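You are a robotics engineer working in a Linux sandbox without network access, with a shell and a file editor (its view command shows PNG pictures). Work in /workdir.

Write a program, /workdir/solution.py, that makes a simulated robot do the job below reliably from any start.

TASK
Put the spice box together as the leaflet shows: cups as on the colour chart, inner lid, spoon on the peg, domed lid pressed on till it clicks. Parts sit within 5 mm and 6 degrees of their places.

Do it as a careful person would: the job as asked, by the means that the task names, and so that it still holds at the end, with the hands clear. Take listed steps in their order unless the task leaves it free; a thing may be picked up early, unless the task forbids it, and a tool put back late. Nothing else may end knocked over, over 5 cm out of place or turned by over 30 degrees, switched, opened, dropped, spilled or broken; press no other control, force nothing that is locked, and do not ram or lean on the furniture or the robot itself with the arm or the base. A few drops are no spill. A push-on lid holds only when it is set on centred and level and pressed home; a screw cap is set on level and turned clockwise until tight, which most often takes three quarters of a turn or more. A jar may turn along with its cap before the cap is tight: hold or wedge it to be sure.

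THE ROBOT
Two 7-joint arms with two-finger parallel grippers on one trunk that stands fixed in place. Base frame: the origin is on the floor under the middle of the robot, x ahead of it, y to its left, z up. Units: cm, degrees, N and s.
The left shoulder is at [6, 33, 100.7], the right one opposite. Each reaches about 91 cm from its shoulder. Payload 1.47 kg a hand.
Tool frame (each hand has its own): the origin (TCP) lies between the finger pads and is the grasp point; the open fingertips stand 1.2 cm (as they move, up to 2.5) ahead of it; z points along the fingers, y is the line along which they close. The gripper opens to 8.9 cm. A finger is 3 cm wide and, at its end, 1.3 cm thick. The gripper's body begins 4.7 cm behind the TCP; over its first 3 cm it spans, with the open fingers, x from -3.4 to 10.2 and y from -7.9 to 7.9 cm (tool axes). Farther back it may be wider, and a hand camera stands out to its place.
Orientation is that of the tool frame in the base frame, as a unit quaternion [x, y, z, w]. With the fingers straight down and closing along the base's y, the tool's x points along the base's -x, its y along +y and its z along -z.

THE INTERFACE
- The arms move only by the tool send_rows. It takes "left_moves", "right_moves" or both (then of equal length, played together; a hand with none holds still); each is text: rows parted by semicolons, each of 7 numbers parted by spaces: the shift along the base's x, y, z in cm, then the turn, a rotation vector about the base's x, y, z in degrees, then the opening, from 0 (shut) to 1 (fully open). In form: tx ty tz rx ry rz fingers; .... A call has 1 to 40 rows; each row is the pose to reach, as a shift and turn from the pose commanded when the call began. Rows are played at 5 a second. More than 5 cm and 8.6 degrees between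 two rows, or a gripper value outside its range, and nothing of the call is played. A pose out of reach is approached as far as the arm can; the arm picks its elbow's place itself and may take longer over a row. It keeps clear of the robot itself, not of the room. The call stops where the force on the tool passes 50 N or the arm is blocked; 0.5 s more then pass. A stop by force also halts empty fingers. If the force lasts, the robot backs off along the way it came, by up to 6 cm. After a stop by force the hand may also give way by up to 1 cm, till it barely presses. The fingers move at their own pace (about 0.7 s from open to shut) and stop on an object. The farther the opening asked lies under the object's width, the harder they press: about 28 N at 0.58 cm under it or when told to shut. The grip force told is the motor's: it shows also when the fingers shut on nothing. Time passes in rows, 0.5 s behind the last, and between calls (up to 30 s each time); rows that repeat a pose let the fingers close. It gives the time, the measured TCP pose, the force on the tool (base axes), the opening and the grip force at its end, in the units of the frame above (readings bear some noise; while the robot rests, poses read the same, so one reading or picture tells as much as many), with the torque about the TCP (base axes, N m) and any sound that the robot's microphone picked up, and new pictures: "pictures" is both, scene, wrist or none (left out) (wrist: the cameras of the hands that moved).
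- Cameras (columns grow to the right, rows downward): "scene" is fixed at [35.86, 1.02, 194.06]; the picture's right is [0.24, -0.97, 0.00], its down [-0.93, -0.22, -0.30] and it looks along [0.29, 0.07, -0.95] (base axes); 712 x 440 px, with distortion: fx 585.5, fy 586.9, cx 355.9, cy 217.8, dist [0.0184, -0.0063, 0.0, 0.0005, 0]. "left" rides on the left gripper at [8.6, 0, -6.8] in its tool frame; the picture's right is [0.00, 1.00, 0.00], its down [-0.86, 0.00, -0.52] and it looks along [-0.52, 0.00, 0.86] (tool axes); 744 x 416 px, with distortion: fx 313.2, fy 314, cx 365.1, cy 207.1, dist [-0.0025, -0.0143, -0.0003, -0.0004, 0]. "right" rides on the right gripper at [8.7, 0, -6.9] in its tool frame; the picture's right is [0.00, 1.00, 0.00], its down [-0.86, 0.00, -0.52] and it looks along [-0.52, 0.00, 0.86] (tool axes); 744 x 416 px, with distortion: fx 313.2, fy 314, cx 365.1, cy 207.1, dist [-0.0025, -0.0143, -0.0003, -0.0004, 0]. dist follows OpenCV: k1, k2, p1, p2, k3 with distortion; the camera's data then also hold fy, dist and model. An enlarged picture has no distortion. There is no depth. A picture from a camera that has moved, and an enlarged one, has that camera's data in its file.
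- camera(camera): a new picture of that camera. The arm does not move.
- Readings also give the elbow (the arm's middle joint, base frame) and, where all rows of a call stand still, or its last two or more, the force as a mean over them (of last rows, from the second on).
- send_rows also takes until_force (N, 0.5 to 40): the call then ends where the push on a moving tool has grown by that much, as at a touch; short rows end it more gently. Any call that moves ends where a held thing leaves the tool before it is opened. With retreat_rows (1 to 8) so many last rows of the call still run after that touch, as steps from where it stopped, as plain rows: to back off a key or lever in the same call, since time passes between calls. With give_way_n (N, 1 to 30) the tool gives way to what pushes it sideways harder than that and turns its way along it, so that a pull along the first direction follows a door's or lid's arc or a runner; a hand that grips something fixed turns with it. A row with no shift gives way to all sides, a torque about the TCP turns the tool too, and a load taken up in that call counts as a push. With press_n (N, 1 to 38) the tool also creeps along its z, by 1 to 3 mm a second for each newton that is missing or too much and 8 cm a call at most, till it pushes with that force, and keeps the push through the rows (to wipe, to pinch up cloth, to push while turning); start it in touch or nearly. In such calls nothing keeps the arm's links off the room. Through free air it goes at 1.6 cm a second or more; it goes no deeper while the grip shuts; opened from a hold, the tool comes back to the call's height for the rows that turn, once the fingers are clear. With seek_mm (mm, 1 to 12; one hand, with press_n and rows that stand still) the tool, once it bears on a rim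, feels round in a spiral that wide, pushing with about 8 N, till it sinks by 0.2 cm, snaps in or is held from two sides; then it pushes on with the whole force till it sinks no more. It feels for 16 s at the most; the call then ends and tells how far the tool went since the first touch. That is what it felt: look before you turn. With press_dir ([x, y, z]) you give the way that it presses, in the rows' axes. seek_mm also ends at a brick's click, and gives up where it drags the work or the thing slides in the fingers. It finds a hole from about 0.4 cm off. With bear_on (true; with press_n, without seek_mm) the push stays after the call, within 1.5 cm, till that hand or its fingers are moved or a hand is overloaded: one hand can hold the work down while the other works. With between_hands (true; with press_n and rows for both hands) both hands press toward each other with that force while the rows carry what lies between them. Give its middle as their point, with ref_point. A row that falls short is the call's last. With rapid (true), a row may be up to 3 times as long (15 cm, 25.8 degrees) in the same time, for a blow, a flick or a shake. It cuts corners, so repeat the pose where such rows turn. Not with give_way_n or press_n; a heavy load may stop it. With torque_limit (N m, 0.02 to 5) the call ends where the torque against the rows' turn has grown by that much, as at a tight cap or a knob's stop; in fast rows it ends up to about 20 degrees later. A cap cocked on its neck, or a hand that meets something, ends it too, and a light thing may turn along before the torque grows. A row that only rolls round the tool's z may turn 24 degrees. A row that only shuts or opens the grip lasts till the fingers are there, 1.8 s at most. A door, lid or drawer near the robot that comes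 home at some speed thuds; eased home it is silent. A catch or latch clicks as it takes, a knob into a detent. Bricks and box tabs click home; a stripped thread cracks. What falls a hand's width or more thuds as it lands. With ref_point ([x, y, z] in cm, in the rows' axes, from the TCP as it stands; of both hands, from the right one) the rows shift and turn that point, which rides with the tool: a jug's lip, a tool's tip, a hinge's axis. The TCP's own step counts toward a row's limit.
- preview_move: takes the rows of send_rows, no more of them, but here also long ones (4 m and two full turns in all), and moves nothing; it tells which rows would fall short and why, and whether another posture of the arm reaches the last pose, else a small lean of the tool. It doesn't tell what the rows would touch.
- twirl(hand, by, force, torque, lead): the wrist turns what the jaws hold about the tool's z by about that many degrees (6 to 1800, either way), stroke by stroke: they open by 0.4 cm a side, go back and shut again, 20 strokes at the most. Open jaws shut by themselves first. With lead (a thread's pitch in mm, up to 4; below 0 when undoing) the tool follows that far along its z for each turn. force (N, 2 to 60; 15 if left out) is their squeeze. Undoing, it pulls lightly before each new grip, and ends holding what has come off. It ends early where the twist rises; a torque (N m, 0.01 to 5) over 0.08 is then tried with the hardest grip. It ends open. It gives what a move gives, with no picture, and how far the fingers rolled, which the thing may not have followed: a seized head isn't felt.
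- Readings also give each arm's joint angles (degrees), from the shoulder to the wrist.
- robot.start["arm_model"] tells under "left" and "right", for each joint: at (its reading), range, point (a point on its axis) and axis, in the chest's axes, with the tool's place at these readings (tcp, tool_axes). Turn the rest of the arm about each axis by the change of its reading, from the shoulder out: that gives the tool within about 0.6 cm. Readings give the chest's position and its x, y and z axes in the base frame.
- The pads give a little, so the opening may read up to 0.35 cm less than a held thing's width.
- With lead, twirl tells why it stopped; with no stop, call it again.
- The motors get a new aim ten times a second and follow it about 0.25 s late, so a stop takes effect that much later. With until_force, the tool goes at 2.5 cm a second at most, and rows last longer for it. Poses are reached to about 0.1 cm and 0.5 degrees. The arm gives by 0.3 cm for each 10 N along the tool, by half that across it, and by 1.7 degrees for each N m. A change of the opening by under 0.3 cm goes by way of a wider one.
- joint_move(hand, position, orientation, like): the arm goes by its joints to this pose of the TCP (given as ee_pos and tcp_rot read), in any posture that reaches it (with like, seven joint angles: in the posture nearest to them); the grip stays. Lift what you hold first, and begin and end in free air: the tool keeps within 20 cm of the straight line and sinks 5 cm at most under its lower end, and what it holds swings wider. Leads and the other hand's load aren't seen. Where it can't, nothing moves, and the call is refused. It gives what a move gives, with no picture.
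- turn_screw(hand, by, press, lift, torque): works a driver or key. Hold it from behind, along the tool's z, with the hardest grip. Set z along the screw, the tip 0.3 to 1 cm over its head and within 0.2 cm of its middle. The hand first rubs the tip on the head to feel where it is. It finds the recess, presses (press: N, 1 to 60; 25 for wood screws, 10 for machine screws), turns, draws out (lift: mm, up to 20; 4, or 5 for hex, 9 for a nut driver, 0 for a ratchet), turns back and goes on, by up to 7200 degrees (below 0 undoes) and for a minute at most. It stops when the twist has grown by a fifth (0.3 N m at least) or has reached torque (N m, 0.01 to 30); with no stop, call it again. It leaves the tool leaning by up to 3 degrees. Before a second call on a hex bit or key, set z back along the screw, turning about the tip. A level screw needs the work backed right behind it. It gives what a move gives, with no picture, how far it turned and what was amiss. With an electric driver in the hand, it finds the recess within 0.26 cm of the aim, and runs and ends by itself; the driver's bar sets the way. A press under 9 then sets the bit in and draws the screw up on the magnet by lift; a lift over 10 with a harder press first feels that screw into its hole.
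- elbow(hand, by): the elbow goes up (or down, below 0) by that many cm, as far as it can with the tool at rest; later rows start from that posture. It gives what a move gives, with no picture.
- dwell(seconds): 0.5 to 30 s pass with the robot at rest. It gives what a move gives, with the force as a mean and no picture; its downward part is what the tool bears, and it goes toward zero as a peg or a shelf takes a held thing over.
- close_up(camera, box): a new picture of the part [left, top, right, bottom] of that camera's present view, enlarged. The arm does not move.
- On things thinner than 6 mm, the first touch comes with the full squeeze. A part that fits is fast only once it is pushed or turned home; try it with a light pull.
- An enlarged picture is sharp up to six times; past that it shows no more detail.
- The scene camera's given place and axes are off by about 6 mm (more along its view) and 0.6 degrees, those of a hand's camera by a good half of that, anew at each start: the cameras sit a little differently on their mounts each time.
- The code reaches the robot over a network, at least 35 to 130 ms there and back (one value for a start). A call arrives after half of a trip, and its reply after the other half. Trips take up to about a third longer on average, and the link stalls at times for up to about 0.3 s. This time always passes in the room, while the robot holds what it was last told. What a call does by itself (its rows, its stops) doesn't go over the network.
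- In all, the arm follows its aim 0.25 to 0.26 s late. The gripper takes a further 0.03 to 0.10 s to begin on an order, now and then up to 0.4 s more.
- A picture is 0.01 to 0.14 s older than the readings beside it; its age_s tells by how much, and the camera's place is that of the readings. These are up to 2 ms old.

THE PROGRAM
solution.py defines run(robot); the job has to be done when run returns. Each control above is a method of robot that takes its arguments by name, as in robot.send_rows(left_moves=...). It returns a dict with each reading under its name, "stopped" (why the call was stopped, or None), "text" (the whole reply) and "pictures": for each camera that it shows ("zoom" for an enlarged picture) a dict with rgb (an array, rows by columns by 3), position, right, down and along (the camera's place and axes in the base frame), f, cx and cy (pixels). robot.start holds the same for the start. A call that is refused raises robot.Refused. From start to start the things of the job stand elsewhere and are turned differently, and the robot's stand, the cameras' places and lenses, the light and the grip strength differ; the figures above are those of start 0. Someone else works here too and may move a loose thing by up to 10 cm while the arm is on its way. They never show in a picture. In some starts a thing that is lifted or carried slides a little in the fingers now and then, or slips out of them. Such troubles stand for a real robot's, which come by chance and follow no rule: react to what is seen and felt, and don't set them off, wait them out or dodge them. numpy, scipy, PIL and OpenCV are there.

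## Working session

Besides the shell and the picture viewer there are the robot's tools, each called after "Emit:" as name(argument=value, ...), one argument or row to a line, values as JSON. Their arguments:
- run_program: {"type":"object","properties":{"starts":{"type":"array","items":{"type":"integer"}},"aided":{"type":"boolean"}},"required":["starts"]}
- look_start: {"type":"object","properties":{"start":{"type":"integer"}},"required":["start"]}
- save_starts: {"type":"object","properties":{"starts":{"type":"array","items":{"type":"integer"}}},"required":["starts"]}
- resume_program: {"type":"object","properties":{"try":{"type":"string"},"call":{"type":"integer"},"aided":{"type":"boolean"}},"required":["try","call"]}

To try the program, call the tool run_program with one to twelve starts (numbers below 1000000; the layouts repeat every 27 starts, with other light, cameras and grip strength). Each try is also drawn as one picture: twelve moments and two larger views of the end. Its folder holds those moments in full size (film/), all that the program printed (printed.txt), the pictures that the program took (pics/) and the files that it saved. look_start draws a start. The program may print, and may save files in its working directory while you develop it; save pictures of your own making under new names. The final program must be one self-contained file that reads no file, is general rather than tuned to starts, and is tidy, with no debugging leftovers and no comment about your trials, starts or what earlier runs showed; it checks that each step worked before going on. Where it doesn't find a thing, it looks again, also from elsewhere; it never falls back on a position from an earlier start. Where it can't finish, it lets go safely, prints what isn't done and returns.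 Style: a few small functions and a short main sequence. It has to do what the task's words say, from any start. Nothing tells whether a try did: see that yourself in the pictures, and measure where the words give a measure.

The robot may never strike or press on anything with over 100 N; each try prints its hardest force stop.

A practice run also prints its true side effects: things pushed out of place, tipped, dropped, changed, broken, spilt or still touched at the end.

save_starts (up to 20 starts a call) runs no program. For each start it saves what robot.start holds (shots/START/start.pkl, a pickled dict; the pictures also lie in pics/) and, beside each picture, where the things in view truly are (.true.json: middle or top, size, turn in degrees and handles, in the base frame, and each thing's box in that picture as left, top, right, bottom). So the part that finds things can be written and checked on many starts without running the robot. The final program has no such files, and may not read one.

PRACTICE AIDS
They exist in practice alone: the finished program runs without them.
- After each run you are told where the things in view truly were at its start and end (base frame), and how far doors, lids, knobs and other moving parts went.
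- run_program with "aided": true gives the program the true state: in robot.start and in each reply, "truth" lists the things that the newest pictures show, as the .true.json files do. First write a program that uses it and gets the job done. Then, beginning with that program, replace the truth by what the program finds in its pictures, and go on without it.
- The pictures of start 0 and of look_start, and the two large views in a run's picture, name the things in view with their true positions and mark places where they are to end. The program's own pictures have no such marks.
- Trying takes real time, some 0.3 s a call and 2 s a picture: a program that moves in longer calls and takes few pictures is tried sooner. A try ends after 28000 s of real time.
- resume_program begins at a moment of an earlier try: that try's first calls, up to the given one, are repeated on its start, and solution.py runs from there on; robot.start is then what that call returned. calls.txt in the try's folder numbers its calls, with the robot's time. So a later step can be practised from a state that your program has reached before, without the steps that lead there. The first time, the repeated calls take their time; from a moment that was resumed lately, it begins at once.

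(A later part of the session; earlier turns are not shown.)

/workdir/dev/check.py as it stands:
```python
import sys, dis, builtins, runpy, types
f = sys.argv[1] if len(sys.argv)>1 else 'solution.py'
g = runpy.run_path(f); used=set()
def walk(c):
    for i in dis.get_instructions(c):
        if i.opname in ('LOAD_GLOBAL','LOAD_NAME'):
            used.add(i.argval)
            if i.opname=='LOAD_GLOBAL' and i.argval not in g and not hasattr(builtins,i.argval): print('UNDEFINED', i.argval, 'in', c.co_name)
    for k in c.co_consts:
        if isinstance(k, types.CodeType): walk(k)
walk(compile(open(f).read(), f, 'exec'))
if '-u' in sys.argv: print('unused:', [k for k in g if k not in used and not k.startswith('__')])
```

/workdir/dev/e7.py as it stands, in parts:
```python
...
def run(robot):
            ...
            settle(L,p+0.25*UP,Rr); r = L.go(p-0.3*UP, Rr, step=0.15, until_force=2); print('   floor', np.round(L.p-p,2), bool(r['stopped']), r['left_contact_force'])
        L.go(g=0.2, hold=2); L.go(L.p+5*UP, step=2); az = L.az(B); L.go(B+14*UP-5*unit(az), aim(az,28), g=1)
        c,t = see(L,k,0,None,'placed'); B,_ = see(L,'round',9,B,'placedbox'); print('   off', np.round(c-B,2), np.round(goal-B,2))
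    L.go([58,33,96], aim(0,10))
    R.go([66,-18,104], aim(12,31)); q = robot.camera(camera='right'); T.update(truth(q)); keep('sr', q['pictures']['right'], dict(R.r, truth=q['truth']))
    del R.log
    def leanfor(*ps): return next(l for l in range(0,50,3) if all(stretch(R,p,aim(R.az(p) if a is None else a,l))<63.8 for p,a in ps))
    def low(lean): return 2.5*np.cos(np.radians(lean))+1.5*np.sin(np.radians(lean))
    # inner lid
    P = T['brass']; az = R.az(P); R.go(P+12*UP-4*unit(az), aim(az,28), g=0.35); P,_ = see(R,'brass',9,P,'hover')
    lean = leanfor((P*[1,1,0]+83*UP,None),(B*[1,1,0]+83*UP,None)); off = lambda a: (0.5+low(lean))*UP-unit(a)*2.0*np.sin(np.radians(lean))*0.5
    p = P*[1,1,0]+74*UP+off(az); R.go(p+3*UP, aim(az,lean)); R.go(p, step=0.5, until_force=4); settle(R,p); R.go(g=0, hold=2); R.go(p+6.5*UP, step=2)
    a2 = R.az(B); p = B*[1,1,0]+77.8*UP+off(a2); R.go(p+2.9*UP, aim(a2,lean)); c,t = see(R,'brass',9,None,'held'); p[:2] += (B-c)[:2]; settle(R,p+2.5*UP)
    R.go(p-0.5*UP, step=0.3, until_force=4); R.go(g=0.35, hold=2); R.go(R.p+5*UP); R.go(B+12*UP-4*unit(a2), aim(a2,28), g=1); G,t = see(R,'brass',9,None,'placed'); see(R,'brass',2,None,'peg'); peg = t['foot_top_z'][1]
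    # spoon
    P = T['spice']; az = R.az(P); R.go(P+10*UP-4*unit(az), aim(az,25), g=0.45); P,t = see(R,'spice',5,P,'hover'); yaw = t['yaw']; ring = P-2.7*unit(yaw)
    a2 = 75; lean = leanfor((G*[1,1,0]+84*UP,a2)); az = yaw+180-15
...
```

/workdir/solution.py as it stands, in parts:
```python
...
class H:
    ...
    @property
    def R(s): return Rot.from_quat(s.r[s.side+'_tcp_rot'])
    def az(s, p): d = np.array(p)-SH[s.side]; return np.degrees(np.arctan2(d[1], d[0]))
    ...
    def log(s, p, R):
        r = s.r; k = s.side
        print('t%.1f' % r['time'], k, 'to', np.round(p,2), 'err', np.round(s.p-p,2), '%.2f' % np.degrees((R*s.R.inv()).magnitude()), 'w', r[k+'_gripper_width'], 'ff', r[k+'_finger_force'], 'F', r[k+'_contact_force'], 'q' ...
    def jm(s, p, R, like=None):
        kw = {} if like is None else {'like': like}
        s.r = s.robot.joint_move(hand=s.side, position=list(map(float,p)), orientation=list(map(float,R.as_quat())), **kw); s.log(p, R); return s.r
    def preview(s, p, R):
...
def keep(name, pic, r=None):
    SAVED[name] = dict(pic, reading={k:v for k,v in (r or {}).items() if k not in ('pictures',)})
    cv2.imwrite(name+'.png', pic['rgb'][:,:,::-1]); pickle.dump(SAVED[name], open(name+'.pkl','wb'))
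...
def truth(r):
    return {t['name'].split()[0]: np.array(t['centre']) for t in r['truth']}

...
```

View /workdir/pics/m.png

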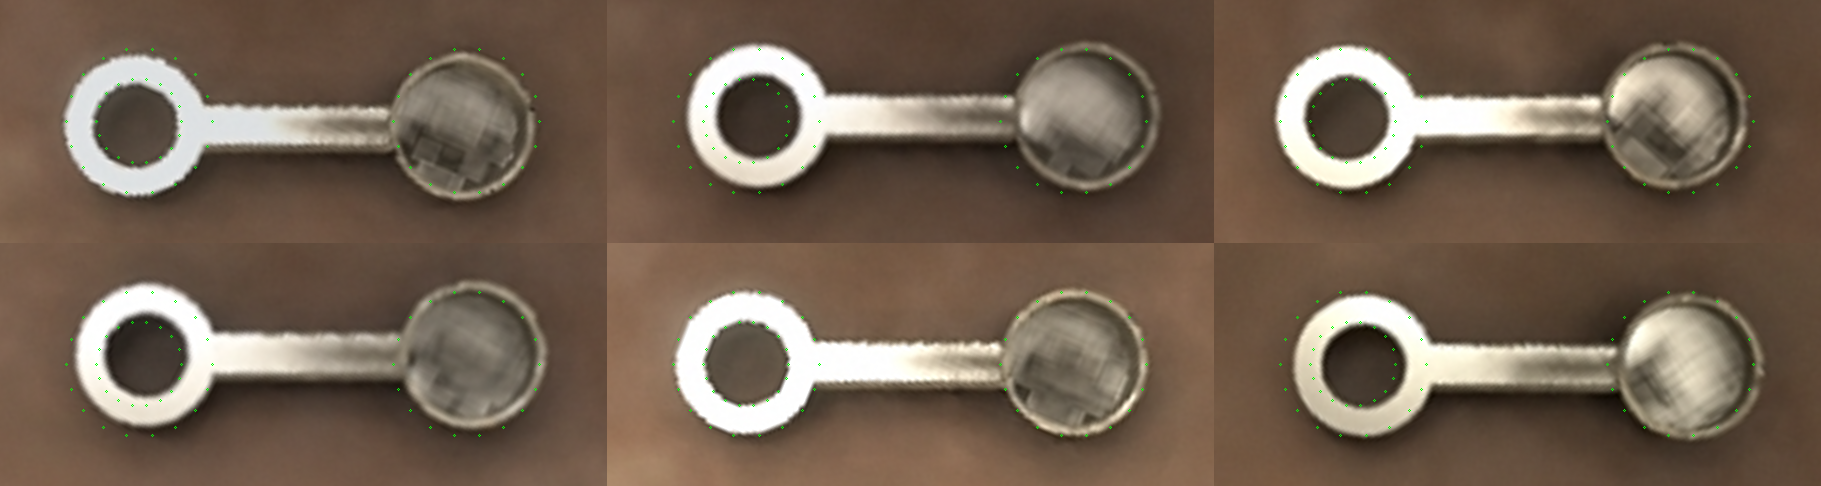

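```bash
cd /workdir; cat > dev/main.py <<'E'
"""Puts the spice box together: cups by the colour chart, inner lid, spoon on the peg, domed lid.

The left hand sets the cups, the right hand the rest; each sees with its own camera.
Lengths are in cm, angles in degrees. A pose is [x, y, z, heading, lean]: the camera side of the
hand faces along the heading, and the fingers lean that way from straight down.
"""
from collections import namedtuple

import cv2
import numpy as np
from scipy import ndimage, optimize
from scipy.spatial.transform import Rotation

TABLE = 74.0
BOX_FLOOR, BOX_RIM, BOX_RADIUS = TABLE + 0.4, TABLE + 5.2, 8.1
CUP_HEIGHT, CUP_RADIUS = 3.4, 2.53
CUP_TOPS = BOX_FLOOR + CUP_HEIGHT
SPOON_HEIGHT, SPOON_RADIUS, SPOON_HOLE, SPOON_LENGTH = 0.9, 1.15, 0.7, 5.4

# The chart, in the leaflet's order: each cup's direction and distance from the middle of the box.
CHART = {'green': (120, 5.4), 'white': (60, 5.4), 'red': (0, 5.4), 'black': (-60, 5.4),
         'blue': (-120, 5.4), 'pink': (180, 5.4), 'yellow': (0, 0)}
SPOON_DIRECTION = -90
# The logarithms of red / green, blue / green and brightness / the picture's brightness.
TINTS = {'green': (-1.0, -0.6, -1.3), 'white': (0.07, -0.13, -0.2), 'red': (1.55, -0.15, -1.3),
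         'black': (0.05, 0.0, -1.7), 'blue': (-0.68, 0.73, -1.1), 'pink': (0.77, 0.2, -0.3),
         'yellow': (0.3, -1.9, -0.8)}

# A lid's outline (radius, height over its underside), its height, and where its underside ends up.
Lid = namedtuple('Lid', 'name radius edge height seat')
INNER_LID = Lid('inner lid', 7.75, 0.3, 2.3, CUP_TOPS)
DOME = Lid('domed lid', 8.22, 1.4, 5.3, BOX_RIM - 1.0)
LID_TOP, PEG_TOP = INNER_LID.seat + INNER_LID.edge, INNER_LID.seat + INNER_LID.height

# A grip's depth below the part's top, the opening to come with, and the widths that mean it holds.
Grip = namedtuple('Grip', 'depth opening widths')
PEG_GRIP, RING_GRIP = Grip(1.8, 3.2, (0.8, 1.6)), Grip(0.72, 3.8, (1.9, 2.6))
KNOB_GRIP, WALL_GRIP = Grip(2.1, 4.8, (2.1, 3.1)), Grip(1.8, 1.9, (0.55, 1.6))

FULL_OPENING = 8.9
SWEEP = [(68, 18), (58, 32), (80, 28), (58, 2), (78, -2), (68, 48), (64, -20)]
ATTEMPTS = 5
UP = np.array([0, 0, 1.0, 0, 0])


class Trouble(Exception):
    """A step did not work."""


def direction(angle):
    angle = np.radians(angle)
    return np.stack([np.cos(angle), np.sin(angle), 0 * angle], -1)


def azimuth(vector):
    return np.degrees(np.arctan2(vector[1], vector[0]))


def wrap(angle):
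    return (angle + 180) % 360 - 180


def apart(a, b):
    return np.linalg.norm(a[..., :2] - b[..., :2], axis=-1)


def at_height(point, z):
    return np.array([point[0], point[1], z], float)


def attitude(heading, lean):
    return Rotation.from_euler('ZYX', [heading, -lean, 180], degrees=True)


RAYS = direction(np.arange(360.0))


# ---------------------------------------------------------------- seeing

class View:
    """A picture and its camera, corrected by the mount's shift and turn in camera axes."""

    def __init__(self, picture, mount):
        axes = np.array([picture['right'], picture['down'], picture['along']])
        self.picture = picture
        self.place = picture['position'] + mount[:3] @ axes
        self.axes = Rotation.from_rotvec(mount[3:], degrees=True).as_matrix() @ axes

    def colours(self, points):
        """The colours at a two-dimensional array of points; NaN outside the picture."""
        lens = self.picture
        x, y, z = np.moveaxis((points - self.place) @ self.axes.T, -1, 0)
        x, y = x / np.maximum(z, 1), y / np.maximum(z, 1)
        k1, k2, p1, p2, k3 = lens.get('dist', np.zeros(5))
        r2 = np.minimum(x * x + y * y, 3)
        scale = 1 + r2 * (k1 + r2 * (k2 + r2 * k3))
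        column = lens['cx'] + lens['f'] * (x * scale + 2 * p1 * x * y + p2 * (r2 + 2 * x * x))
        row = lens['cy'] + lens.get('fy', lens['f']) * (y * scale + 2 * p2 * x * y + p1 * (r2 + 2 * y * y))
        rgb = cv2.remap(lens['rgb'].astype(np.float32), column.astype(np.float32), row.astype(np.float32),
                        cv2.INTER_CUBIC, borderValue=[np.nan] * 3)
        return np.maximum(rgb, 0)

    def pixel_size(self, point):
        return np.linalg.norm(point - self.place) / self.picture['f']

    def onto(self, points, z):
        """Where the lines of sight to the points meet the height z."""
        sight = points - self.place
        return self.place + sight * (z - self.place[2]) / sight[..., 2:]


def ring_scores(view, near, radius, span, cell):
    """A level grid round near, and for each cell how well a circle about it follows edges."""
    steps = np.arange(-span, span, cell)
    grid = near + np.stack(np.broadcast_arrays(steps[:, None], steps, 0), -1)
    shade = np.log(view.colours(grid) + 20)
    slope_x, slope_y = (ndimage.gaussian_filter(shade, (0.8, 0.8, 0), o) for o in ((1, 0, 0), (0, 1, 0)))
    edges = np.nan_to_num((slope_x + 1j * slope_y) ** 2).sum(-1)
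    edges /= abs(edges) + 0.003
    cells = np.arange(-int(radius / cell) - 4, int(radius / cell) + 5)
    spokes = cells[:, None] + 1j * cells + 1e-9
    band = np.exp(-((abs(spokes) - radius / cell) / 1.4) ** 2)
    ring = band / band.sum() * (spokes / abs(spokes)) ** 2
    return grid, sum(cv2.filter2D(part(edges).astype(np.float32), -1, part(ring), borderType=cv2.BORDER_CONSTANT)
                     for part in (np.real, np.imag))


def peaks(grid, scores, least):
    """The local maxima as (score, place), best first."""
    chosen = (scores == ndimage.maximum_filter(scores, 9)) & (scores > least)
    return sorted(zip(scores[chosen], grid[chosen]), key=lambda peak: -peak[0])


def trace(view, centre, radius, least=0.5):
    """Fits the bright rim near a level circle; gives its centre in space, by its size, or None."""
    offsets = np.arange(-0.6, 0.61, 0.015)
    design = np.c_[RAYS[1::3, :2], np.ones(120)]
    blur = max(0.9 * view.pixel_size(centre), 0.05) / 0.015
    size = radius
    for window in (0.3, 0.2, 0.12, 0.1):
        rgb = view.colours(centre + (size + offsets)[:, None, None] * RAYS)
        shade = np.log(rgb.reshape(len(offsets), 120, -1).mean(-1) + 40)
        ridge = np.nan_to_num(-ndimage.gaussian_filter1d(shade, blur, 0, 2) * blur ** 2)
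        ridge[abs(offsets) > window] = 0
        line, weights = offsets[ridge.argmax(0)], np.tanh(ridge.max(0) / 0.03)
        fit = optimize.least_squares(lambda x: (design @ x - line) * weights, np.zeros(3),
                                     loss='cauchy', f_scale=0.03).x
        centre, size = centre + [fit[0], fit[1], 0], size + fit[2]
    if np.mean(weights * (abs(design @ fit - line) < 0.06)) < least:
        return None
    return view.place + (centre - view.place) * radius / size


def find_circle(view, near, span, radius, heights):
    """The centre in space of the clearest level circle of this radius at about one of the heights."""
    found = []
    for z in heights:
        found += peaks(*ring_scores(view, at_height(near, z), radius, span + radius, 0.15), 0.45)[:1]
    return trace(view, max(found, key=lambda peak: peak[0])[1], radius) if found else None


def find_box(view, near, span):
    return find_circle(view, near, span, BOX_RADIUS, BOX_RIM + np.array([-0.7, 0, 0.7]))


def find_lid(lid, view, near, span):
    return find_circle(view, near, span, lid.radius, [TABLE + lid.edge, lid.seat + lid.edge])


def cup_colour(view, centre):
    """The colour inside a rim, taken from its darker pixels so that glare doesn't count."""
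    rgb = view.colours(centre + np.array([1.2, 1.6, 2.0, 2.2, 2.3])[:, None, None] * RAYS[::4])
    red, green, blue = shade = np.log(np.nanpercentile(rgb, 18, axis=(0, 1)) + 10)
    tint = np.array([red - green, blue - green, shade.mean() - np.log(np.median(view.picture['rgb']) + 10)])
    return min(TINTS, key=lambda colour: np.linalg.norm(tint - TINTS[colour]))


def find_cups(view, near, span, box):
    """The middles of the rims of the upright cups, by colour."""
    cups = {}
    scores = ring_scores(view, at_height(near, CUP_TOPS - 0.2), CUP_RADIUS, span + CUP_RADIUS, 0.15)
    for _, guess in peaks(*scores, 0.42)[:10]:
        centre = trace(view, guess, CUP_RADIUS)
        level = CUP_TOPS if apart(guess, box) < BOX_RADIUS else TABLE + CUP_HEIGHT
        if centre is None or abs(centre[2] - level) > 0.045 * (view.place[2] - level):
            continue
        centre = view.onto(centre, level)
        if all(apart(centre, other) > 4 for other in cups.values()):
            cups.setdefault(cup_colour(view, centre), centre)
    return cups


def find_spoon(view, near, span, box):
    """The top of the spoon's ring and the direction of its bowl, on the table or on the inner lid."""
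    found = []
    for base in (TABLE, LID_TOP):
        level = at_height(near, base + SPOON_HEIGHT)
        cell = max(0.06, view.pixel_size(level))
        grid, ends = ring_scores(view, level, SPOON_RADIUS, span + 7, cell)
        holes = ring_scores(view, level, SPOON_HOLE, span + 7, cell)[1]
        for ring_score, ring in peaks(grid, (ends + holes) / 2, 0.3)[:8]:
            for bowl_score, bowl in peaks(grid, ends, 0.3)[:12]:
                if abs(apart(ring, bowl) - SPOON_LENGTH) < 0.3 and (apart(ring, box) < BOX_RADIUS) == (base > TABLE):
                    found.append((2 * ring_score + bowl_score, np.r_[ring, azimuth(bowl - ring)]))
    return max(found, key=lambda spoon: spoon[0])[1] if found else None


def fit_mount(pictures, centres):
    """The mount error that makes all views of the box's rim agree, and the largest misfit left."""
    sights = []
    for picture, centre in zip(pictures, centres):
        view = View(picture, np.zeros(6))
        sights.append((centre + BOX_RADIUS * RAYS[::45] - view.place) @ view.axes.T)

    def misfits(guess):
        views = [View(picture, guess[:6]) for picture in pictures]
        rims = [view.onto(view.place + sight @ view.axes, BOX_RIM) for view, sight in zip(views, sights)]
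        return np.r_[0.1 * guess[:6], apart(np.concatenate(rims), guess[6:]) - BOX_RADIUS]

    fit = optimize.least_squares(misfits, np.r_[np.zeros(6), centres[0][:2]])
    return fit.x[:6], abs(fit.fun[6:]).max()


# ---------------------------------------------------------------- moving

class Arm:
    def __init__(self, robot, side):
        self.robot, self.side, self.reading = robot, side, robot.start
        self.mirror = np.array([1, 1 if side == 'left' else -1, 1])
        self.shoulder = self.mirror * [6, 33, 100.7]
        self.home = np.r_[self.mirror * [58, 33, 96], 0, 10]
        self.opening = FULL_OPENING
        self.mount = np.zeros(6)

    @property
    def turn(self):
        return Rotation.from_quat(self.reading[self.side + '_tcp_rot'])

    @property
    def pose(self):
        heading, pitch, _ = self.turn.as_euler('ZYX', degrees=True)
        return np.r_[self.reading[self.side + '_ee_pos'], heading, -pitch]

    @property
    def width(self):
        return self.reading[self.side + '_gripper_width']

    def bearing(self, point):
        return azimuth(point[:3] - self.shoulder)

    def reaches(self, pose):
        along = attitude(*pose[3:]).apply([0, 0, 1])
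        wrist = pose[:3] - 24.7 * along - self.shoulder
        return np.hypot(np.linalg.norm(np.cross(wrist, along)) - 7.6, wrist @ along) < 63.8

    def unfold(self):
        """Goes to the home pose in the posture that has the camera facing away from the robot."""
        self.reading = self.robot.joint_move(hand=self.side, position=self.home[:3].tolist(), like=[0, 3, 0, 117, 0, 50, 0],
                                             orientation=attitude(*self.home[3:]).as_quat().tolist())

    def play(self, rows, **options):
        text = ';'.join(' '.join('%.3f' % v for v in [*row, self.opening / FULL_OPENING]) for row in rows)
        self.reading = self.robot.send_rows(**{self.side + '_moves': text}, **options)
        return bool(self.reading['stopped'])

    def glide(self, goal, step, **options):
        """Moves in a line, starting and ending gently; tells whether it was stopped on the way."""
        start, change = self.pose, goal - self.pose
        count = int(max(np.linalg.norm(change[:3]) / step, np.linalg.norm(change[3:]) / 5)) + 2
        if count > 26:
            return self.glide(start + change / 2, step, **options) or self.glide(goal, step, **options)
        shares = (1 - np.cos(np.linspace(0, np.pi, count + 1)[1:])) / 2
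        turns = [attitude(*(start + share * change)[3:]) * self.turn.inv() for share in shares]
        return self.play([np.r_[share * change[:3], turn.as_rotvec(degrees=True)]
                          for share, turn in zip(shares, turns)], **options)

    def move(self, goal, step=2.5):
        if self.glide(goal, step):
            raise Trouble(self.reading['stopped'])

    def feel(self, goal, force=3):
        """Moves slowly and stops at a touch; tells whether there was one."""
        return self.glide(goal, 0.3, until_force=force)

    def rise(self, z):
        self.glide(self.pose + max(z - self.pose[2], 0) * UP, 1.2)

    def grip(self, opening):
        self.opening = opening
        self.play(np.zeros((2, 6)))

    def view(self):
        return View(self.robot.camera(camera=self.side)['pictures'][self.side], self.mount)

    def look(self, spot, distance, swing=0, lean=None):
        """A view from this distance with the spot in the middle of the picture."""
        heading = self.bearing(spot) + swing
        least = np.clip(apart(spot, self.shoulder) - 36, 12, 30) if lean is None else lean
        for lean in np.arange(least, 60, 2):
            camera_to_spot = attitude(heading, lean).apply([8.65 - 0.52 * distance, 0, 0.855 * distance - 6.85])
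            pose = np.r_[at_height(spot, BOX_RIM) - camera_to_spot, heading, lean]
            if self.reaches(pose):
                break
        self.opening = FULL_OPENING
        self.move(pose)
        return self.view()


def locate(arm, seen, name, find, distance):
    """Finds a thing in a close view: where it was last seen, else after wide views of the table."""
    sweep = [arm.mirror * [x, y, TABLE] for x, y in SWEEP]
    guess = seen.get(name)
    for _ in range(2 * len(sweep)):
        if guess is not None:
            found = find(arm.look(guess, distance), guess, 13)
            if found is not None and apart(found, guess) < 3:
                seen[name] = found
                seen.setdefault(name + ' at first', found)
                return found
            guess = found
        elif sweep:
            spot = sweep.pop(0)
            guess = find(arm.look(spot, 35), spot, 30)
    raise Trouble(f'the {name} is not to be seen')


def locate_box(arm, seen):
    def find(view, near, span):
        centre = find_box(view, near, span)
        return None if centre is None else view.onto(centre, BOX_RIM)
    return locate(arm, seen, 'box', find, 21)


def calibrate(arm, seen):
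    """Measures how the camera sits on the hand, from views of the box's rim."""
    box = locate_box(arm, seen)
    pictures, centres = [], []
    for aside, distance, swing, lean in ((0, 21, -45, 28), (-13, 29, 0, 30), (0, 21, 0, 8),
                                         (13, 29, 0, 30), (0, 21, 45, 28), (0, 21, 0, 30)):
        spot = box + aside * direction(arm.bearing(box) + 90)
        picture = arm.look(spot, distance, swing, lean).picture
        centre = find_box(View(picture, np.zeros(6)), box, 4)
        if centre is not None:
            pictures.append(picture)
            centres.append(centre)
    mount, misfit = fit_mount(pictures, centres) if len(pictures) >= 5 else (None, np.inf)
    if misfit > 0.2:
        raise Trouble('the views of the box disagree')
    arm.mount = mount
    return True


# ---------------------------------------------------------------- handling

def grip_pose(top, heading, lean, depth, side=0):
    """The pose with the pads this deep below top: astride it, or on the cup's wall at that side."""
    slant = np.radians(max(lean, 0.1))
    behind, ahead = depth * np.tan(slant), min(depth / np.tan(slant), 3 * np.cos(slant))
    half_chord = (behind + ahead) / 2
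    across = 1.2 + np.sqrt(2.5 ** 2 - half_chord ** 2) / 2
    corner = top - [0, 0, depth] + (behind - half_chord) * direction(heading) + side * across * direction(heading + 90)
    return np.r_[corner - attitude(heading, lean).apply([-1.5, 0, 2.5]), heading, lean]


def finger_room(top, heading, side, box, others):
    """How far the finger outside a cup stays from the box's wall and from the other cups."""
    finger = np.array([top + out * direction(heading + 90 * side) + along * direction(heading)
                       for out in (2.7, 3.5, 4.5) for along in (-1.8, 0, 1.8)])
    from_wall = (apart(finger, box) - BOX_RADIUS) * np.sign(apart(top, box) - BOX_RADIUS) - 0.5
    return min([from_wall.min()] + [apart(finger, other).min() - 2.6 for other in others])


def plan(arm, ends, depth, sides=(0,)):
    """The poses to pick and to set down, with one lean and as upright as reach and room allow.

    Each end is the part's top there and a function from a side to the (cost, heading) choices.
    """
    plans = []
    for side in sides:
        choices = [sorted(options(side)) for _, options in ends]
        for lean in range(0, 52, 3):
            picks = []
            for (top, _), options in zip(ends, choices):
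                poses = ((cost, grip_pose(top, heading, lean, depth(lean), side)) for cost, heading in options)
                picks.append(next((p for p in poses if arm.reaches(p[1]) and arm.reaches(p[1] + 6 * UP)), None))
            if None not in picks:
                plans.append((lean + sum(cost for cost, _ in picks), [pose for _, pose in picks]))
    if not plans:
        raise Trouble('out of reach')
    return min(plans, key=lambda option: option[0])[1]


def pick(arm, pose, grip):
    arm.opening = grip.opening
    arm.move(pose + 4.5 * UP if pose[2] > 79 else np.r_[at_height(pose, 83), pose[3:]])
    arm.feel(pose + (grip.depth + 0.4) * UP)
    if arm.feel(pose) and arm.pose[2] > pose[2] + 0.3:
        raise Trouble('something is in the way of the fingers')
    arm.grip(0)
    if not grip.widths[0] < arm.width < grip.widths[1]:
        raise Trouble('the grip missed')


def carry(arm, pose):
    """Takes the held part up to the height of the pose, then over to it."""
    arm.rise(pose[2])
    if arm.width > 0.3:
        arm.move(pose, 2)
    if arm.width < 0.3:
        raise Trouble('the part slipped out')


def check_box(view, box):
    centre = trace(view, box, BOX_RADIUS, 0.2)
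    if centre is None or apart(view.onto(centre, BOX_RIM), box) > 0.35:
        raise Trouble('the box has moved')


def lower(arm, pose, clear):
    """Lowers the part to the pose from clear above it; if it lands on an edge, tries a little aside."""
    for nudge in [np.zeros(3), *(0.22 * direction(arm.pose[3] + np.array([0, 180, 90, 270, 45, 225, 135, 315])))]:
        aim = pose + np.r_[nudge, 0, 0]
        arm.move(aim + (clear + 0.3) * UP, 0.6)
        arm.move(aim + clear * UP, 0.3)
        arm.feel(aim, 2.5)
        if arm.width < 0.3:
            raise Trouble('the part slipped out')
        if arm.pose[2] < pose[2] + 0.6:
            return
        arm.rise(pose[2] + clear)
    raise Trouble('the part does not go in')


def transfer(arm, start, grip, put):
    """Picks a part up and has put() set it down; if that fails, the part goes back. Ends clear of it."""
    lifted = False
    try:
        pick(arm, start, grip)
        lifted = True
        put()
    except Trouble:
        if lifted and arm.width > 0.3:
            carry(arm, np.r_[at_height(start, max(arm.pose[2], start[2] + 6.5)), start[3:]])
            arm.feel(start - 0.3 * UP)
        raise
    finally:
        arm.grip(grip.opening)
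        arm.rise(max(arm.pose[2] + 3.5, 84))


def beside(arm, pose):
    """The pose swung about the shoulder, so that the held part doesn't hide the box."""
    swing = Rotation.from_euler('z', -11, degrees=True)
    return np.r_[arm.shoulder + swing.apply(pose[:3] - arm.shoulder), pose[3] - 11, pose[4]]


# ---------------------------------------------------------------- the steps

def slot(box, colour):
    angle, distance = CHART[colour]
    return at_height(box + distance * direction(angle), CUP_TOPS)


def clearance(spots, box, others):
    """The gap between a cup at each spot and the box's wall or the nearest other cup."""
    return np.min([5.5 - apart(spots, box)] + [apart(spots, other) - 5.2 for other in others], axis=0)


def move_cup(arm, cup, goal, box, others):
    """Pinches a cup's wall and sets it down at the goal."""
    def headings(top, others):
        return lambda side: [(abs(swing) / 20 + 60 * max(0, 0.3 - finger_room(top, heading, side, box, others)), heading)
                             for swing in range(-80, 81, 10) for heading in [arm.bearing(top) + swing]]

    # Between six neighbours there is no room for a finger: that cup is held high and let slide home.
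    hemmed_in = sum(apart(goal, other) < 6 for other in others) > 4
    def depth(lean):
        return min(1.0 + 0.03 * lean, WALL_GRIP.depth) if hemmed_in else WALL_GRIP.depth

    ends = [(cup, headings(cup, others)), (goal, headings(goal, [] if hemmed_in else others))]
    start, end = plan(arm, ends, depth, (1, -1))
    spots = goal + np.r_[0.15 * RAYS[::30], 0.3 * RAYS[::30], np.zeros((1, 3))]
    entry = spots[np.argmax(clearance(spots, box, others) - 0.2 * apart(spots, goal))]

    def put():
        lift = BOX_RIM + 0.8 + CUP_HEIGHT - goal[2]
        carry(arm, end + lift * UP)
        view = arm.view()
        check_box(view, box)
        expected = goal + arm.pose[:3] - end[:3]
        held = trace(view, expected, CUP_RADIUS, 0.25)
        if held is None or np.linalg.norm(held - expected) > 0.8:
            raise Trouble('the cup sits askew in the fingers')
        pose = end + np.r_[expected - view.onto(held, expected[2]), 0, 0]
        above = depth(end[4]) + 0.15 if hemmed_in else 0.3
        lower(arm, pose + np.r_[entry - goal, 0, 0] + above * UP, lift - above - 0.4)
        if not hemmed_in:
            arm.feel(pose + 0.3 * UP)
            arm.feel(pose - 0.3 * UP, 2)

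    transfer(arm, start, WALL_GRIP, put)


def set_cups(arm, seen):
    """Sets the next cup that is not in its place; true once all are."""
    box = locate_box(arm, seen)
    cups = {c: p for c, p in find_cups(arm.view(), box, 9, box).items() if apart(p, box) < BOX_RADIUS}
    seen.update({colour + ' cup': centre for colour, centre in cups.items()})
    for colour in CHART:
        goal = slot(box, colour)
        if colour in cups and apart(cups[colour], goal) < 0.35:
            continue
        around = {}

        def find(view, near, span):
            around.clear()
            around.update(find_cups(view, near, span, box))
            seen.update({other + ' cup': centre for other, centre in around.items()})
            return around.get(colour)

        cup = locate(arm, seen, colour + ' cup', find, 17)
        if apart(cup, goal) >= 0.35:
            move_cup(arm, cup, goal, box, [p for c, p in {**around, **cups}.items() if c != colour])
            seen[colour + ' cup'] = goal
            return False
    return True


def lid_poses(arm, lid, centre, box, grip):
    tops = [centre + [0, 0, lid.height - lid.edge], at_height(box, lid.seat + lid.height)]
    return plan(arm, [(top, lambda side, top=top: [(0, arm.bearing(top))]) for top in tops], lambda lean: grip.depth)


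def locate_lid(arm, seen, lid):
    def find(view, near, span):
        centre = find_lid(lid, view, near, span)
        for z in (TABLE + lid.edge, lid.seat + lid.edge):
            if centre is not None and abs(centre[2] - z) < 0.025 * (view.place[2] - z):
                return view.onto(centre, z)
    return locate(arm, seen, lid.name, find, 19)


def is_seated(lid, centre, box):
    return apart(centre, box) < 0.5 and abs(centre[2] - lid.seat - lid.edge) < 0.3


def set_inner_lid(arm, seen):
    """Lays the inner lid on the cups, by its peg; true if it lies there."""
    box = locate_box(arm, seen)
    centre = locate_lid(arm, seen, INNER_LID)
    if is_seated(INNER_LID, centre, box):
        return True
    start, end = lid_poses(arm, INNER_LID, centre, box, PEG_GRIP)

    def put():
        carry(arm, beside(arm, end + 2.6 * UP))
        check_box(arm.view(), box)
        carry(arm, end + 2.6 * UP)
        lower(arm, end - 0.3 * UP, 2.2)

    transfer(arm, start, PEG_GRIP, put)
    seen[INNER_LID.name] = box
    return False


def set_spoon(arm, seen):
    """Slips the spoon's ring over the peg; true if it lies there and points as on the leaflet."""
    box = locate_box(arm, seen)
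    peg = locate_lid(arm, seen, INNER_LID)
    spoon = locate(arm, seen, 'spoon', lambda view, near, span: find_spoon(view, near, span, box), 17)
    if apart(spoon, peg) < 0.4 and abs(wrap(spoon[3] - SPOON_DIRECTION)) < 3:
        return True
    # The handle passes between the fingers, a little off their middle where that helps the reach.
    goal = at_height(peg, LID_TOP + SPOON_HEIGHT)
    hold = min((160, 180, 200, -20, 0, 20), key=lambda a: max(abs(wrap(spoon[3] + a - arm.bearing(spoon))),
                                                             abs(wrap(SPOON_DIRECTION + a - arm.bearing(goal)))))
    ends = [(spoon[:3], lambda side: [(0, wrap(spoon[3] + hold))]), (goal, lambda side: [(0, wrap(SPOON_DIRECTION + hold))])]
    start, end = plan(arm, ends, lambda lean: RING_GRIP.depth)

    def put():
        carry(arm, end + 2.9 * UP)
        check_box(arm.view(), box)
        lower(arm, end - 0.1 * UP, 2.5)

    transfer(arm, start, RING_GRIP, put)
    seen['spoon'] = goal
    return False


def set_dome(arm, seen):
    """Presses the domed lid on till it clicks; true once it has and sits on the box."""
    box = locate_box(arm, seen)
    centre = locate_lid(arm, seen, DOME)
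    start, end = lid_poses(arm, DOME, centre, box, KNOB_GRIP)

    def put():
        carry(arm, beside(arm, end + 2.8 * UP))
        check_box(arm.view(), box)
        carry(arm, end + 2.8 * UP)
        arm.move(end + 1.6 * UP, 0.4)
        arm.move(end + 1.3 * UP, 0.3)
        arm.feel(end - 2 * UP, 33)
        if not any(sound in arm.reading['text'].partition('heard:')[2] for sound in ('snap', 'click')):
            raise Trouble('the lid did not click')
        arm.feel(arm.pose + 0.3 * UP, 40)

    transfer(arm, start, KNOB_GRIP, put)
    seen[DOME.name] = box
    return is_seated(DOME, locate_lid(arm, seen, DOME), box)


def achieve(step, arm, seen, rounds):
    """Repeats a step until it reports that its result is there."""
    last = 'it did not come out right'
    for _ in range(rounds):
        try:
            if step(arm, seen):
                return
        except Trouble as trouble:
            last = str(trouble)
            print(f'{step.__name__}: {last}')
            arm.rise(85)
    raise Trouble(last)


def run(robot):
    left, right = Arm(robot, 'left'), Arm(robot, 'right')
    steps = [('setting up the right camera', calibrate, right, 3), ('setting up the left camera', calibrate, left, 3),
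             ('the cups', set_cups, left, len(CHART) + ATTEMPTS + 1), ('the inner lid', set_inner_lid, right, ATTEMPTS),
             ('the spoon', set_spoon, right, ATTEMPTS), ('the domed lid', set_dome, right, ATTEMPTS)]
    seen = {}
    left.unfold()
    right.unfold()
    try:
        while steps:
            _, step, arm, rounds = steps[0]
            achieve(step, arm, seen, rounds)
            steps.pop(0)
            if not steps or steps[0][2] is not arm:
                arm.glide(arm.home, 2.5)
        print('The spice box is put together.')
    except (Trouble, robot.Refused) as trouble:
        print(f'Stopped: {trouble}. Not done:', ', '.join(step[0] for step in steps))
        arm.rise(88)
        arm.glide(arm.home, 2.5)
E
cat > dev/tail.py <<'E'


# ======== dev tail
import pickle, time, sys
class Spy:
    def __init__(s, robot, n): s.robot, s.n, s.start, s.Refused, s.k, s.truth, s.t = robot, n, robot.start, robot.Refused, 0, {}, 0; s.last = robot.start
    def __getattr__(s, k):
        f = getattr(s.robot, k)
        def g(**kw):
            s.k += 1
            if s.k > s.n: raise RuntimeError('budget')
            r = f(**kw); s.t = r.get('time', s.t)
            if r.get('truth'): s.truth = {t['name'].split()[0]: t for t in r['truth']}
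            if k == 'camera':
                fr = sys._getframe(); names = []
                while fr: names.append(fr.f_code.co_name); fr = fr.f_back
                tag = '.'.join(n for n in names[::-1] if n.startswith(('set_','locate_','calib','put','right_','stand')))
                pickle.dump(dict(r['pictures'][kw['camera']], mount=ARMS[kw['camera']].mount, reading=dict({k:v for k,v in s.last.items() if k!='pictures'}, truth=r.get('truth', []))), open('p%03d_%s.pkl' % (s.k, tag), 'wb'))
            else: s.last = r
            if r.get('stopped') and 'as much as was asked' not in r['stopped']: log('STOP', r['stopped'][:110])
            if 'heard' in r['text']: log('HEARD', r['text'].partition('heard:')[2][:40].strip())
            return r
        return g
ARMS = {}; LOG = open('log.txt', 'w'); SPY = [None]
def log(*a): print('%3d %5.1f' % (SPY[0].k, SPY[0].t), *[np.round(x, 2) if isinstance(x, (np.ndarray, float)) else x for x in a], file=LOG, flush=True)
np.set_printoptions(suppress=True, linewidth=200)
def wrapf(name, after=None, before=None):
    f = globals()[name]
    def g(*a, **k):
        if before: before(*a, **k)
        try: r = f(*a, **k)
        except Trouble as e: log('TROUBLE', name, str(e)[:90]); raise
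        if after: after(r, *a, **k)
        return r
    g.__name__ = name; globals()[name] = g
KEY = {'box': 'round', 'inner': 'brass', 'spoon': 'spice'}
def true_xy(name):
    k = name.split()[0]; t = SPY[0].truth.get(KEY.get(k, k))
    if t is None: return None
    return np.array(t['centre'])-(2.7*direction(t['yaw']) if k == 'spoon' else 0)
def _loc(r, arm, seen, name, *a):
    t = true_xy(name); log('located', name, r, *(['err', (r[:2]-t[:2])] if t is not None else []))
wrapf('locate', _loc)
wrapf('fit_mount', lambda r, p, c: log('mount', r[0], float(r[1]), len(p)))
wrapf('plan', lambda r, *a: log('plan', *r))
wrapf('pick', lambda r, arm, pose, grip: log('picked', arm.pose-pose, 'w', arm.width, 'f', arm.reading[arm.side+'_finger_force']))
wrapf('lower', lambda r, arm, pose, clear: log('lowered', arm.pose-pose))
wrapf('carry')
def _cb(view, box):
    c = trace(view, box, BOX_RADIUS, 0); log('check_box', (view.onto(c, BOX_RIM)-box)[:2], 'dz', float(c[2]-BOX_RIM))
wrapf('check_box', before=_cb)
def _cups(r, view, near, span, box):
    if span == 9: log('in box', *['%s %s' % (c, np.round((p-slot(box, c))[:2], 2)) for c, p in r.items() if apart(p, box) < 8])
wrapf('find_cups', _cups)
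def _tr(r, view, centre, radius, least=0.5):
    if least == 0.25:
        T = [t for t in SPY[0].truth.values() if 'cup' in t['name'] and t['centre'][2] > 79]
        log('held', None if r is None else (view.onto(r, centre[2])-centre)[:2], None if r is None else float(r[2]-centre[2]), *(['true', np.array(T[0]['centre'])+[0,0,1.7]-centre, T[0]['tilt']] if T else []))
wrapf('trace', _tr)
_init = Arm.__init__
def init(self, robot, side): _init(self, robot, side); ARMS[side] = self
Arm.__init__ = init
_feel = Arm.feel
def feel(self, goal, force=3):
    r = _feel(self, goal, force)
    if r: log('  touch', force, (self.pose-goal)[:3], 'F', self.reading[self.side+'_contact_force'], self.reading[self.side+'_wrist_torque'])
    return r
Arm.feel = feel
_move = Arm.move
def move(self, goal, step=2.5):
    _move(self, goal, step); e = self.pose-goal; q = self.reading[self.side+'_joint angles']
    if np.linalg.norm(e[:3]) > 0.45 or abs(e[3:]).max() > 1.5 or abs(q[5]) < 8 or abs(q[2]) > 60: log('  off', e, 'goal', goal, 'q', q)
Arm.move = move
_run = run
def run(robot):
    SPY[0] = Spy(robot, 900); _run(SPY[0]); log('end')
E
cat > dev/build.sh <<'E'
#!/bin/bash
cd /workdir; cat dev/main.py dev/tail.py $1 > solution.py; (cd /tmp; python3 /workdir/dev/check.py /workdir/solution.py)
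E
chmod +x dev/build.sh; dev/build.sh
cat > dev/t7.py <<'E'
import sys,time,os,glob,pickle; sys.path.insert(0,'dev')
from main import *
np.set_printoptions(precision=2,suppress=True,linewidth=200)
load=lambda f: pickle.load(open(f,'rb'))
M=load('dev/mounts.pkl'); bad=0; n=0; S=[]
for run in sorted(glob.glob('runs/01[567]_*')):
    def get(name,side,cal=True):
        p=load(f'{run}/{name}.pkl'); return View(p,M[run,side]*cal),{t['name'].split()[0]:t for t in p['reading']['truth']}
    box=np.array(get('cal_left0','left')[1]['round']['centre'])
    for name,side,spot in (('sur_left0','left',[68,18,74]),('sur_right0','right',[68,-18,74]),('cal_left0','left',box)):
        v,T=get(name,side,False); c=find_box(v,np.array(spot),30 if 'sur' in name else 13)
        if c is None or apart(v.onto(c,79.2),box)>1.2: print(run,name,'box',c)
    for name in ('sur_left0','hov_green','hov_white','hov_black'):
        v,T=get(name,'left'); k=name[4:]; cups=find_cups(v,np.array([68,18,74]) if 'sur' in name else np.array(T[k]['centre']),30 if 'sur' in name else 13,box); n+=len(cups)
        for c,p in cups.items():
            if c not in T or apart(p,np.array(T[c]['centre']))>0.5: print(run,name,'wrong',c,p,[k for k in T if apart(p,np.array(T[k]['centre']))<2])
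        if 'hov' in name and k not in cups: print(run,name,'missed')
    for lid,k in ((INNER_LID,'brass'),(DOME,'domed')):
        for name in ('sur_right0','hov_'+k):
            v,T=get(name,'right'); C=np.array(T[k]['centre']); c=find_lid(lid,v,np.array([68,-18,74]) if 'sur' in name else C,30 if 'sur' in name else 13)
            if c is None or apart(c,C)>0.6 or abs(c[2]-74-lid.edge)>0.025*(v.place[2]-c[2]): print(run,name,k,c,C)
    for name in ('sur_right0','hov_spice'):
        v,T=get(name,'right'); t=T.get('spice')
        if t is None: continue
        C=np.array(t['centre'])-2.7*direction(t['yaw']); s=find_spoon(v,np.array([68,-18,74]) if 'sur' in name else C,30 if 'sur' in name else 13,box)
        if s is None or apart(s,C)>0.5: print(run,name,'spoon',s,C)
        elif 'hov' in name: S.append([*(s[:2]-C[:2]),s[3]-t['yaw']])
print(n,np.mean(S,0),np.std(S,0))
E
time python3 dev/t7.py 2>&1 | cut -c1-150 | tail -70
```

```text
runs/015_start100 sur_right0 brass [ 60.37 -27.56  77.49] [ 78.5 -17.   75.1]
runs/015_start101 sur_right0 domed [70.64  6.01 78.86] [ 60.  -31.6  76.6]
runs/015_start102 sur_right0 brass [ 60.57 -28.03  77.52] [ 79.2 -21.9  75.1]
runs/015_start103 sur_right0 domed [66.18  6.88 78.76] [ 59.5 -30.7  76.6]
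runs/015_start105 sur_right0 brass [ 60.01 -26.68  77.53] [ 78.9 -14.4  75.1]
runs/015_start106 sur_right0 brass [ 61.61 -26.99  77.53] [ 79.9 -18.1  75.1]
runs/015_start107 sur_right0 brass [ 60.75 -29.06  77.47] [ 82.  -18.1  75.1]
runs/016_start108 sur_right0 domed [68.6   4.88 78.78] [ 60.8 -31.7  76.6]
runs/016_start109 sur_right0 brass [ 61.88 -25.98  77.53] [ 83.8 -19.4  75.1]
runs/016_start109 sur_right0 spoon [ 92.29 -52.73  74.9  132.27] [52.12 -3.93 74.5 ]
runs/016_start110 sur_right0 brass [ 60.86 -27.69  77.58] [ 81.4 -19.5  75.1]
runs/016_start111 sur_right0 brass [ 60.98 -30.76  77.55] [ 79.3 -16.6  75.1]
runs/016_start111 sur_right0 domed [70.09  4.62 78.85] [ 60.8 -31.3  76.6]
runs/016_start112 sur_right0 brass [ 67.09 -33.64  77.57] [ 77.1 -16.8  75.1]
runs/016_start112 sur_right0 domed [70.38  3.67 78.8 ] [ 67.2 -34.5  76.6]
runs/016_start113 sur_left0 wrong pink [67.6  28.25 77.4 ] ['red']
runs/016_start113 sur_right0 brass [ 60.72 -29.53  77.53] [ 84.  -16.2  75.1]
runs/016_start114 sur_right0 brass [ 61.02 -27.63  77.42] [ 79.3 -18.5  75.1]
runs/016_start115 sur_right0 brass [ 60.24 -26.99  77.58] [ 79.7 -17.7  75.1]
runs/016_start116 sur_right0 box [68.1   4.83 78.23]
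runs/016_start116 sur_right0 domed [68.04  5.7  78.74] [ 59.5 -33.1  76.6]
runs/016_start117 sur_right0 brass [ 61.68 -28.52  77.66] [ 80.6 -17.2  75.1]
runs/016_start117 sur_right0 domed [72.52  6.54 78.91] [ 61.4 -29.   76.6]
runs/017_start118 sur_right0 brass [ 61.01 -26.01  77.33] [ 78.5 -17.   75.1]
runs/017_start119 sur_right0 domed [69.61  4.86 78.72] [ 61.1 -32.9  76.6]
runs/017_start120 sur_right0 brass [ 60.7  -26.76  77.61] [ 80.3 -13.9  75.1]
runs/017_start121 sur_right0 brass [ 61.57 -27.98  77.47] [ 80.9 -17.   75.1]
runs/017_start122 sur_right0 brass [ 60.79 -28.29  77.56] [ 81.6 -20.4  75.1]
runs/017_start123 sur_right0 brass [ 61.62 -28.98  77.56] [ 79.7 -19.6  75.1]
runs/017_start124 sur_right0 brass [ 60.93 -29.37  77.6 ] [ 79.4 -21.7  75.1]
runs/017_start125 sur_right0 brass [ 60.16 -30.07  77.5 ] [ 79.6 -16.8  75.1]
runs/017_start126 sur_right0 domed [70.87  6.95 78.69] [ 63.9 -34.1  76.6]
388 [-0.01  0.01  0.62] [0.09 0.1  0.45]
real	2m27.228s
user	2m18.442s
sys	0m11.886s
```

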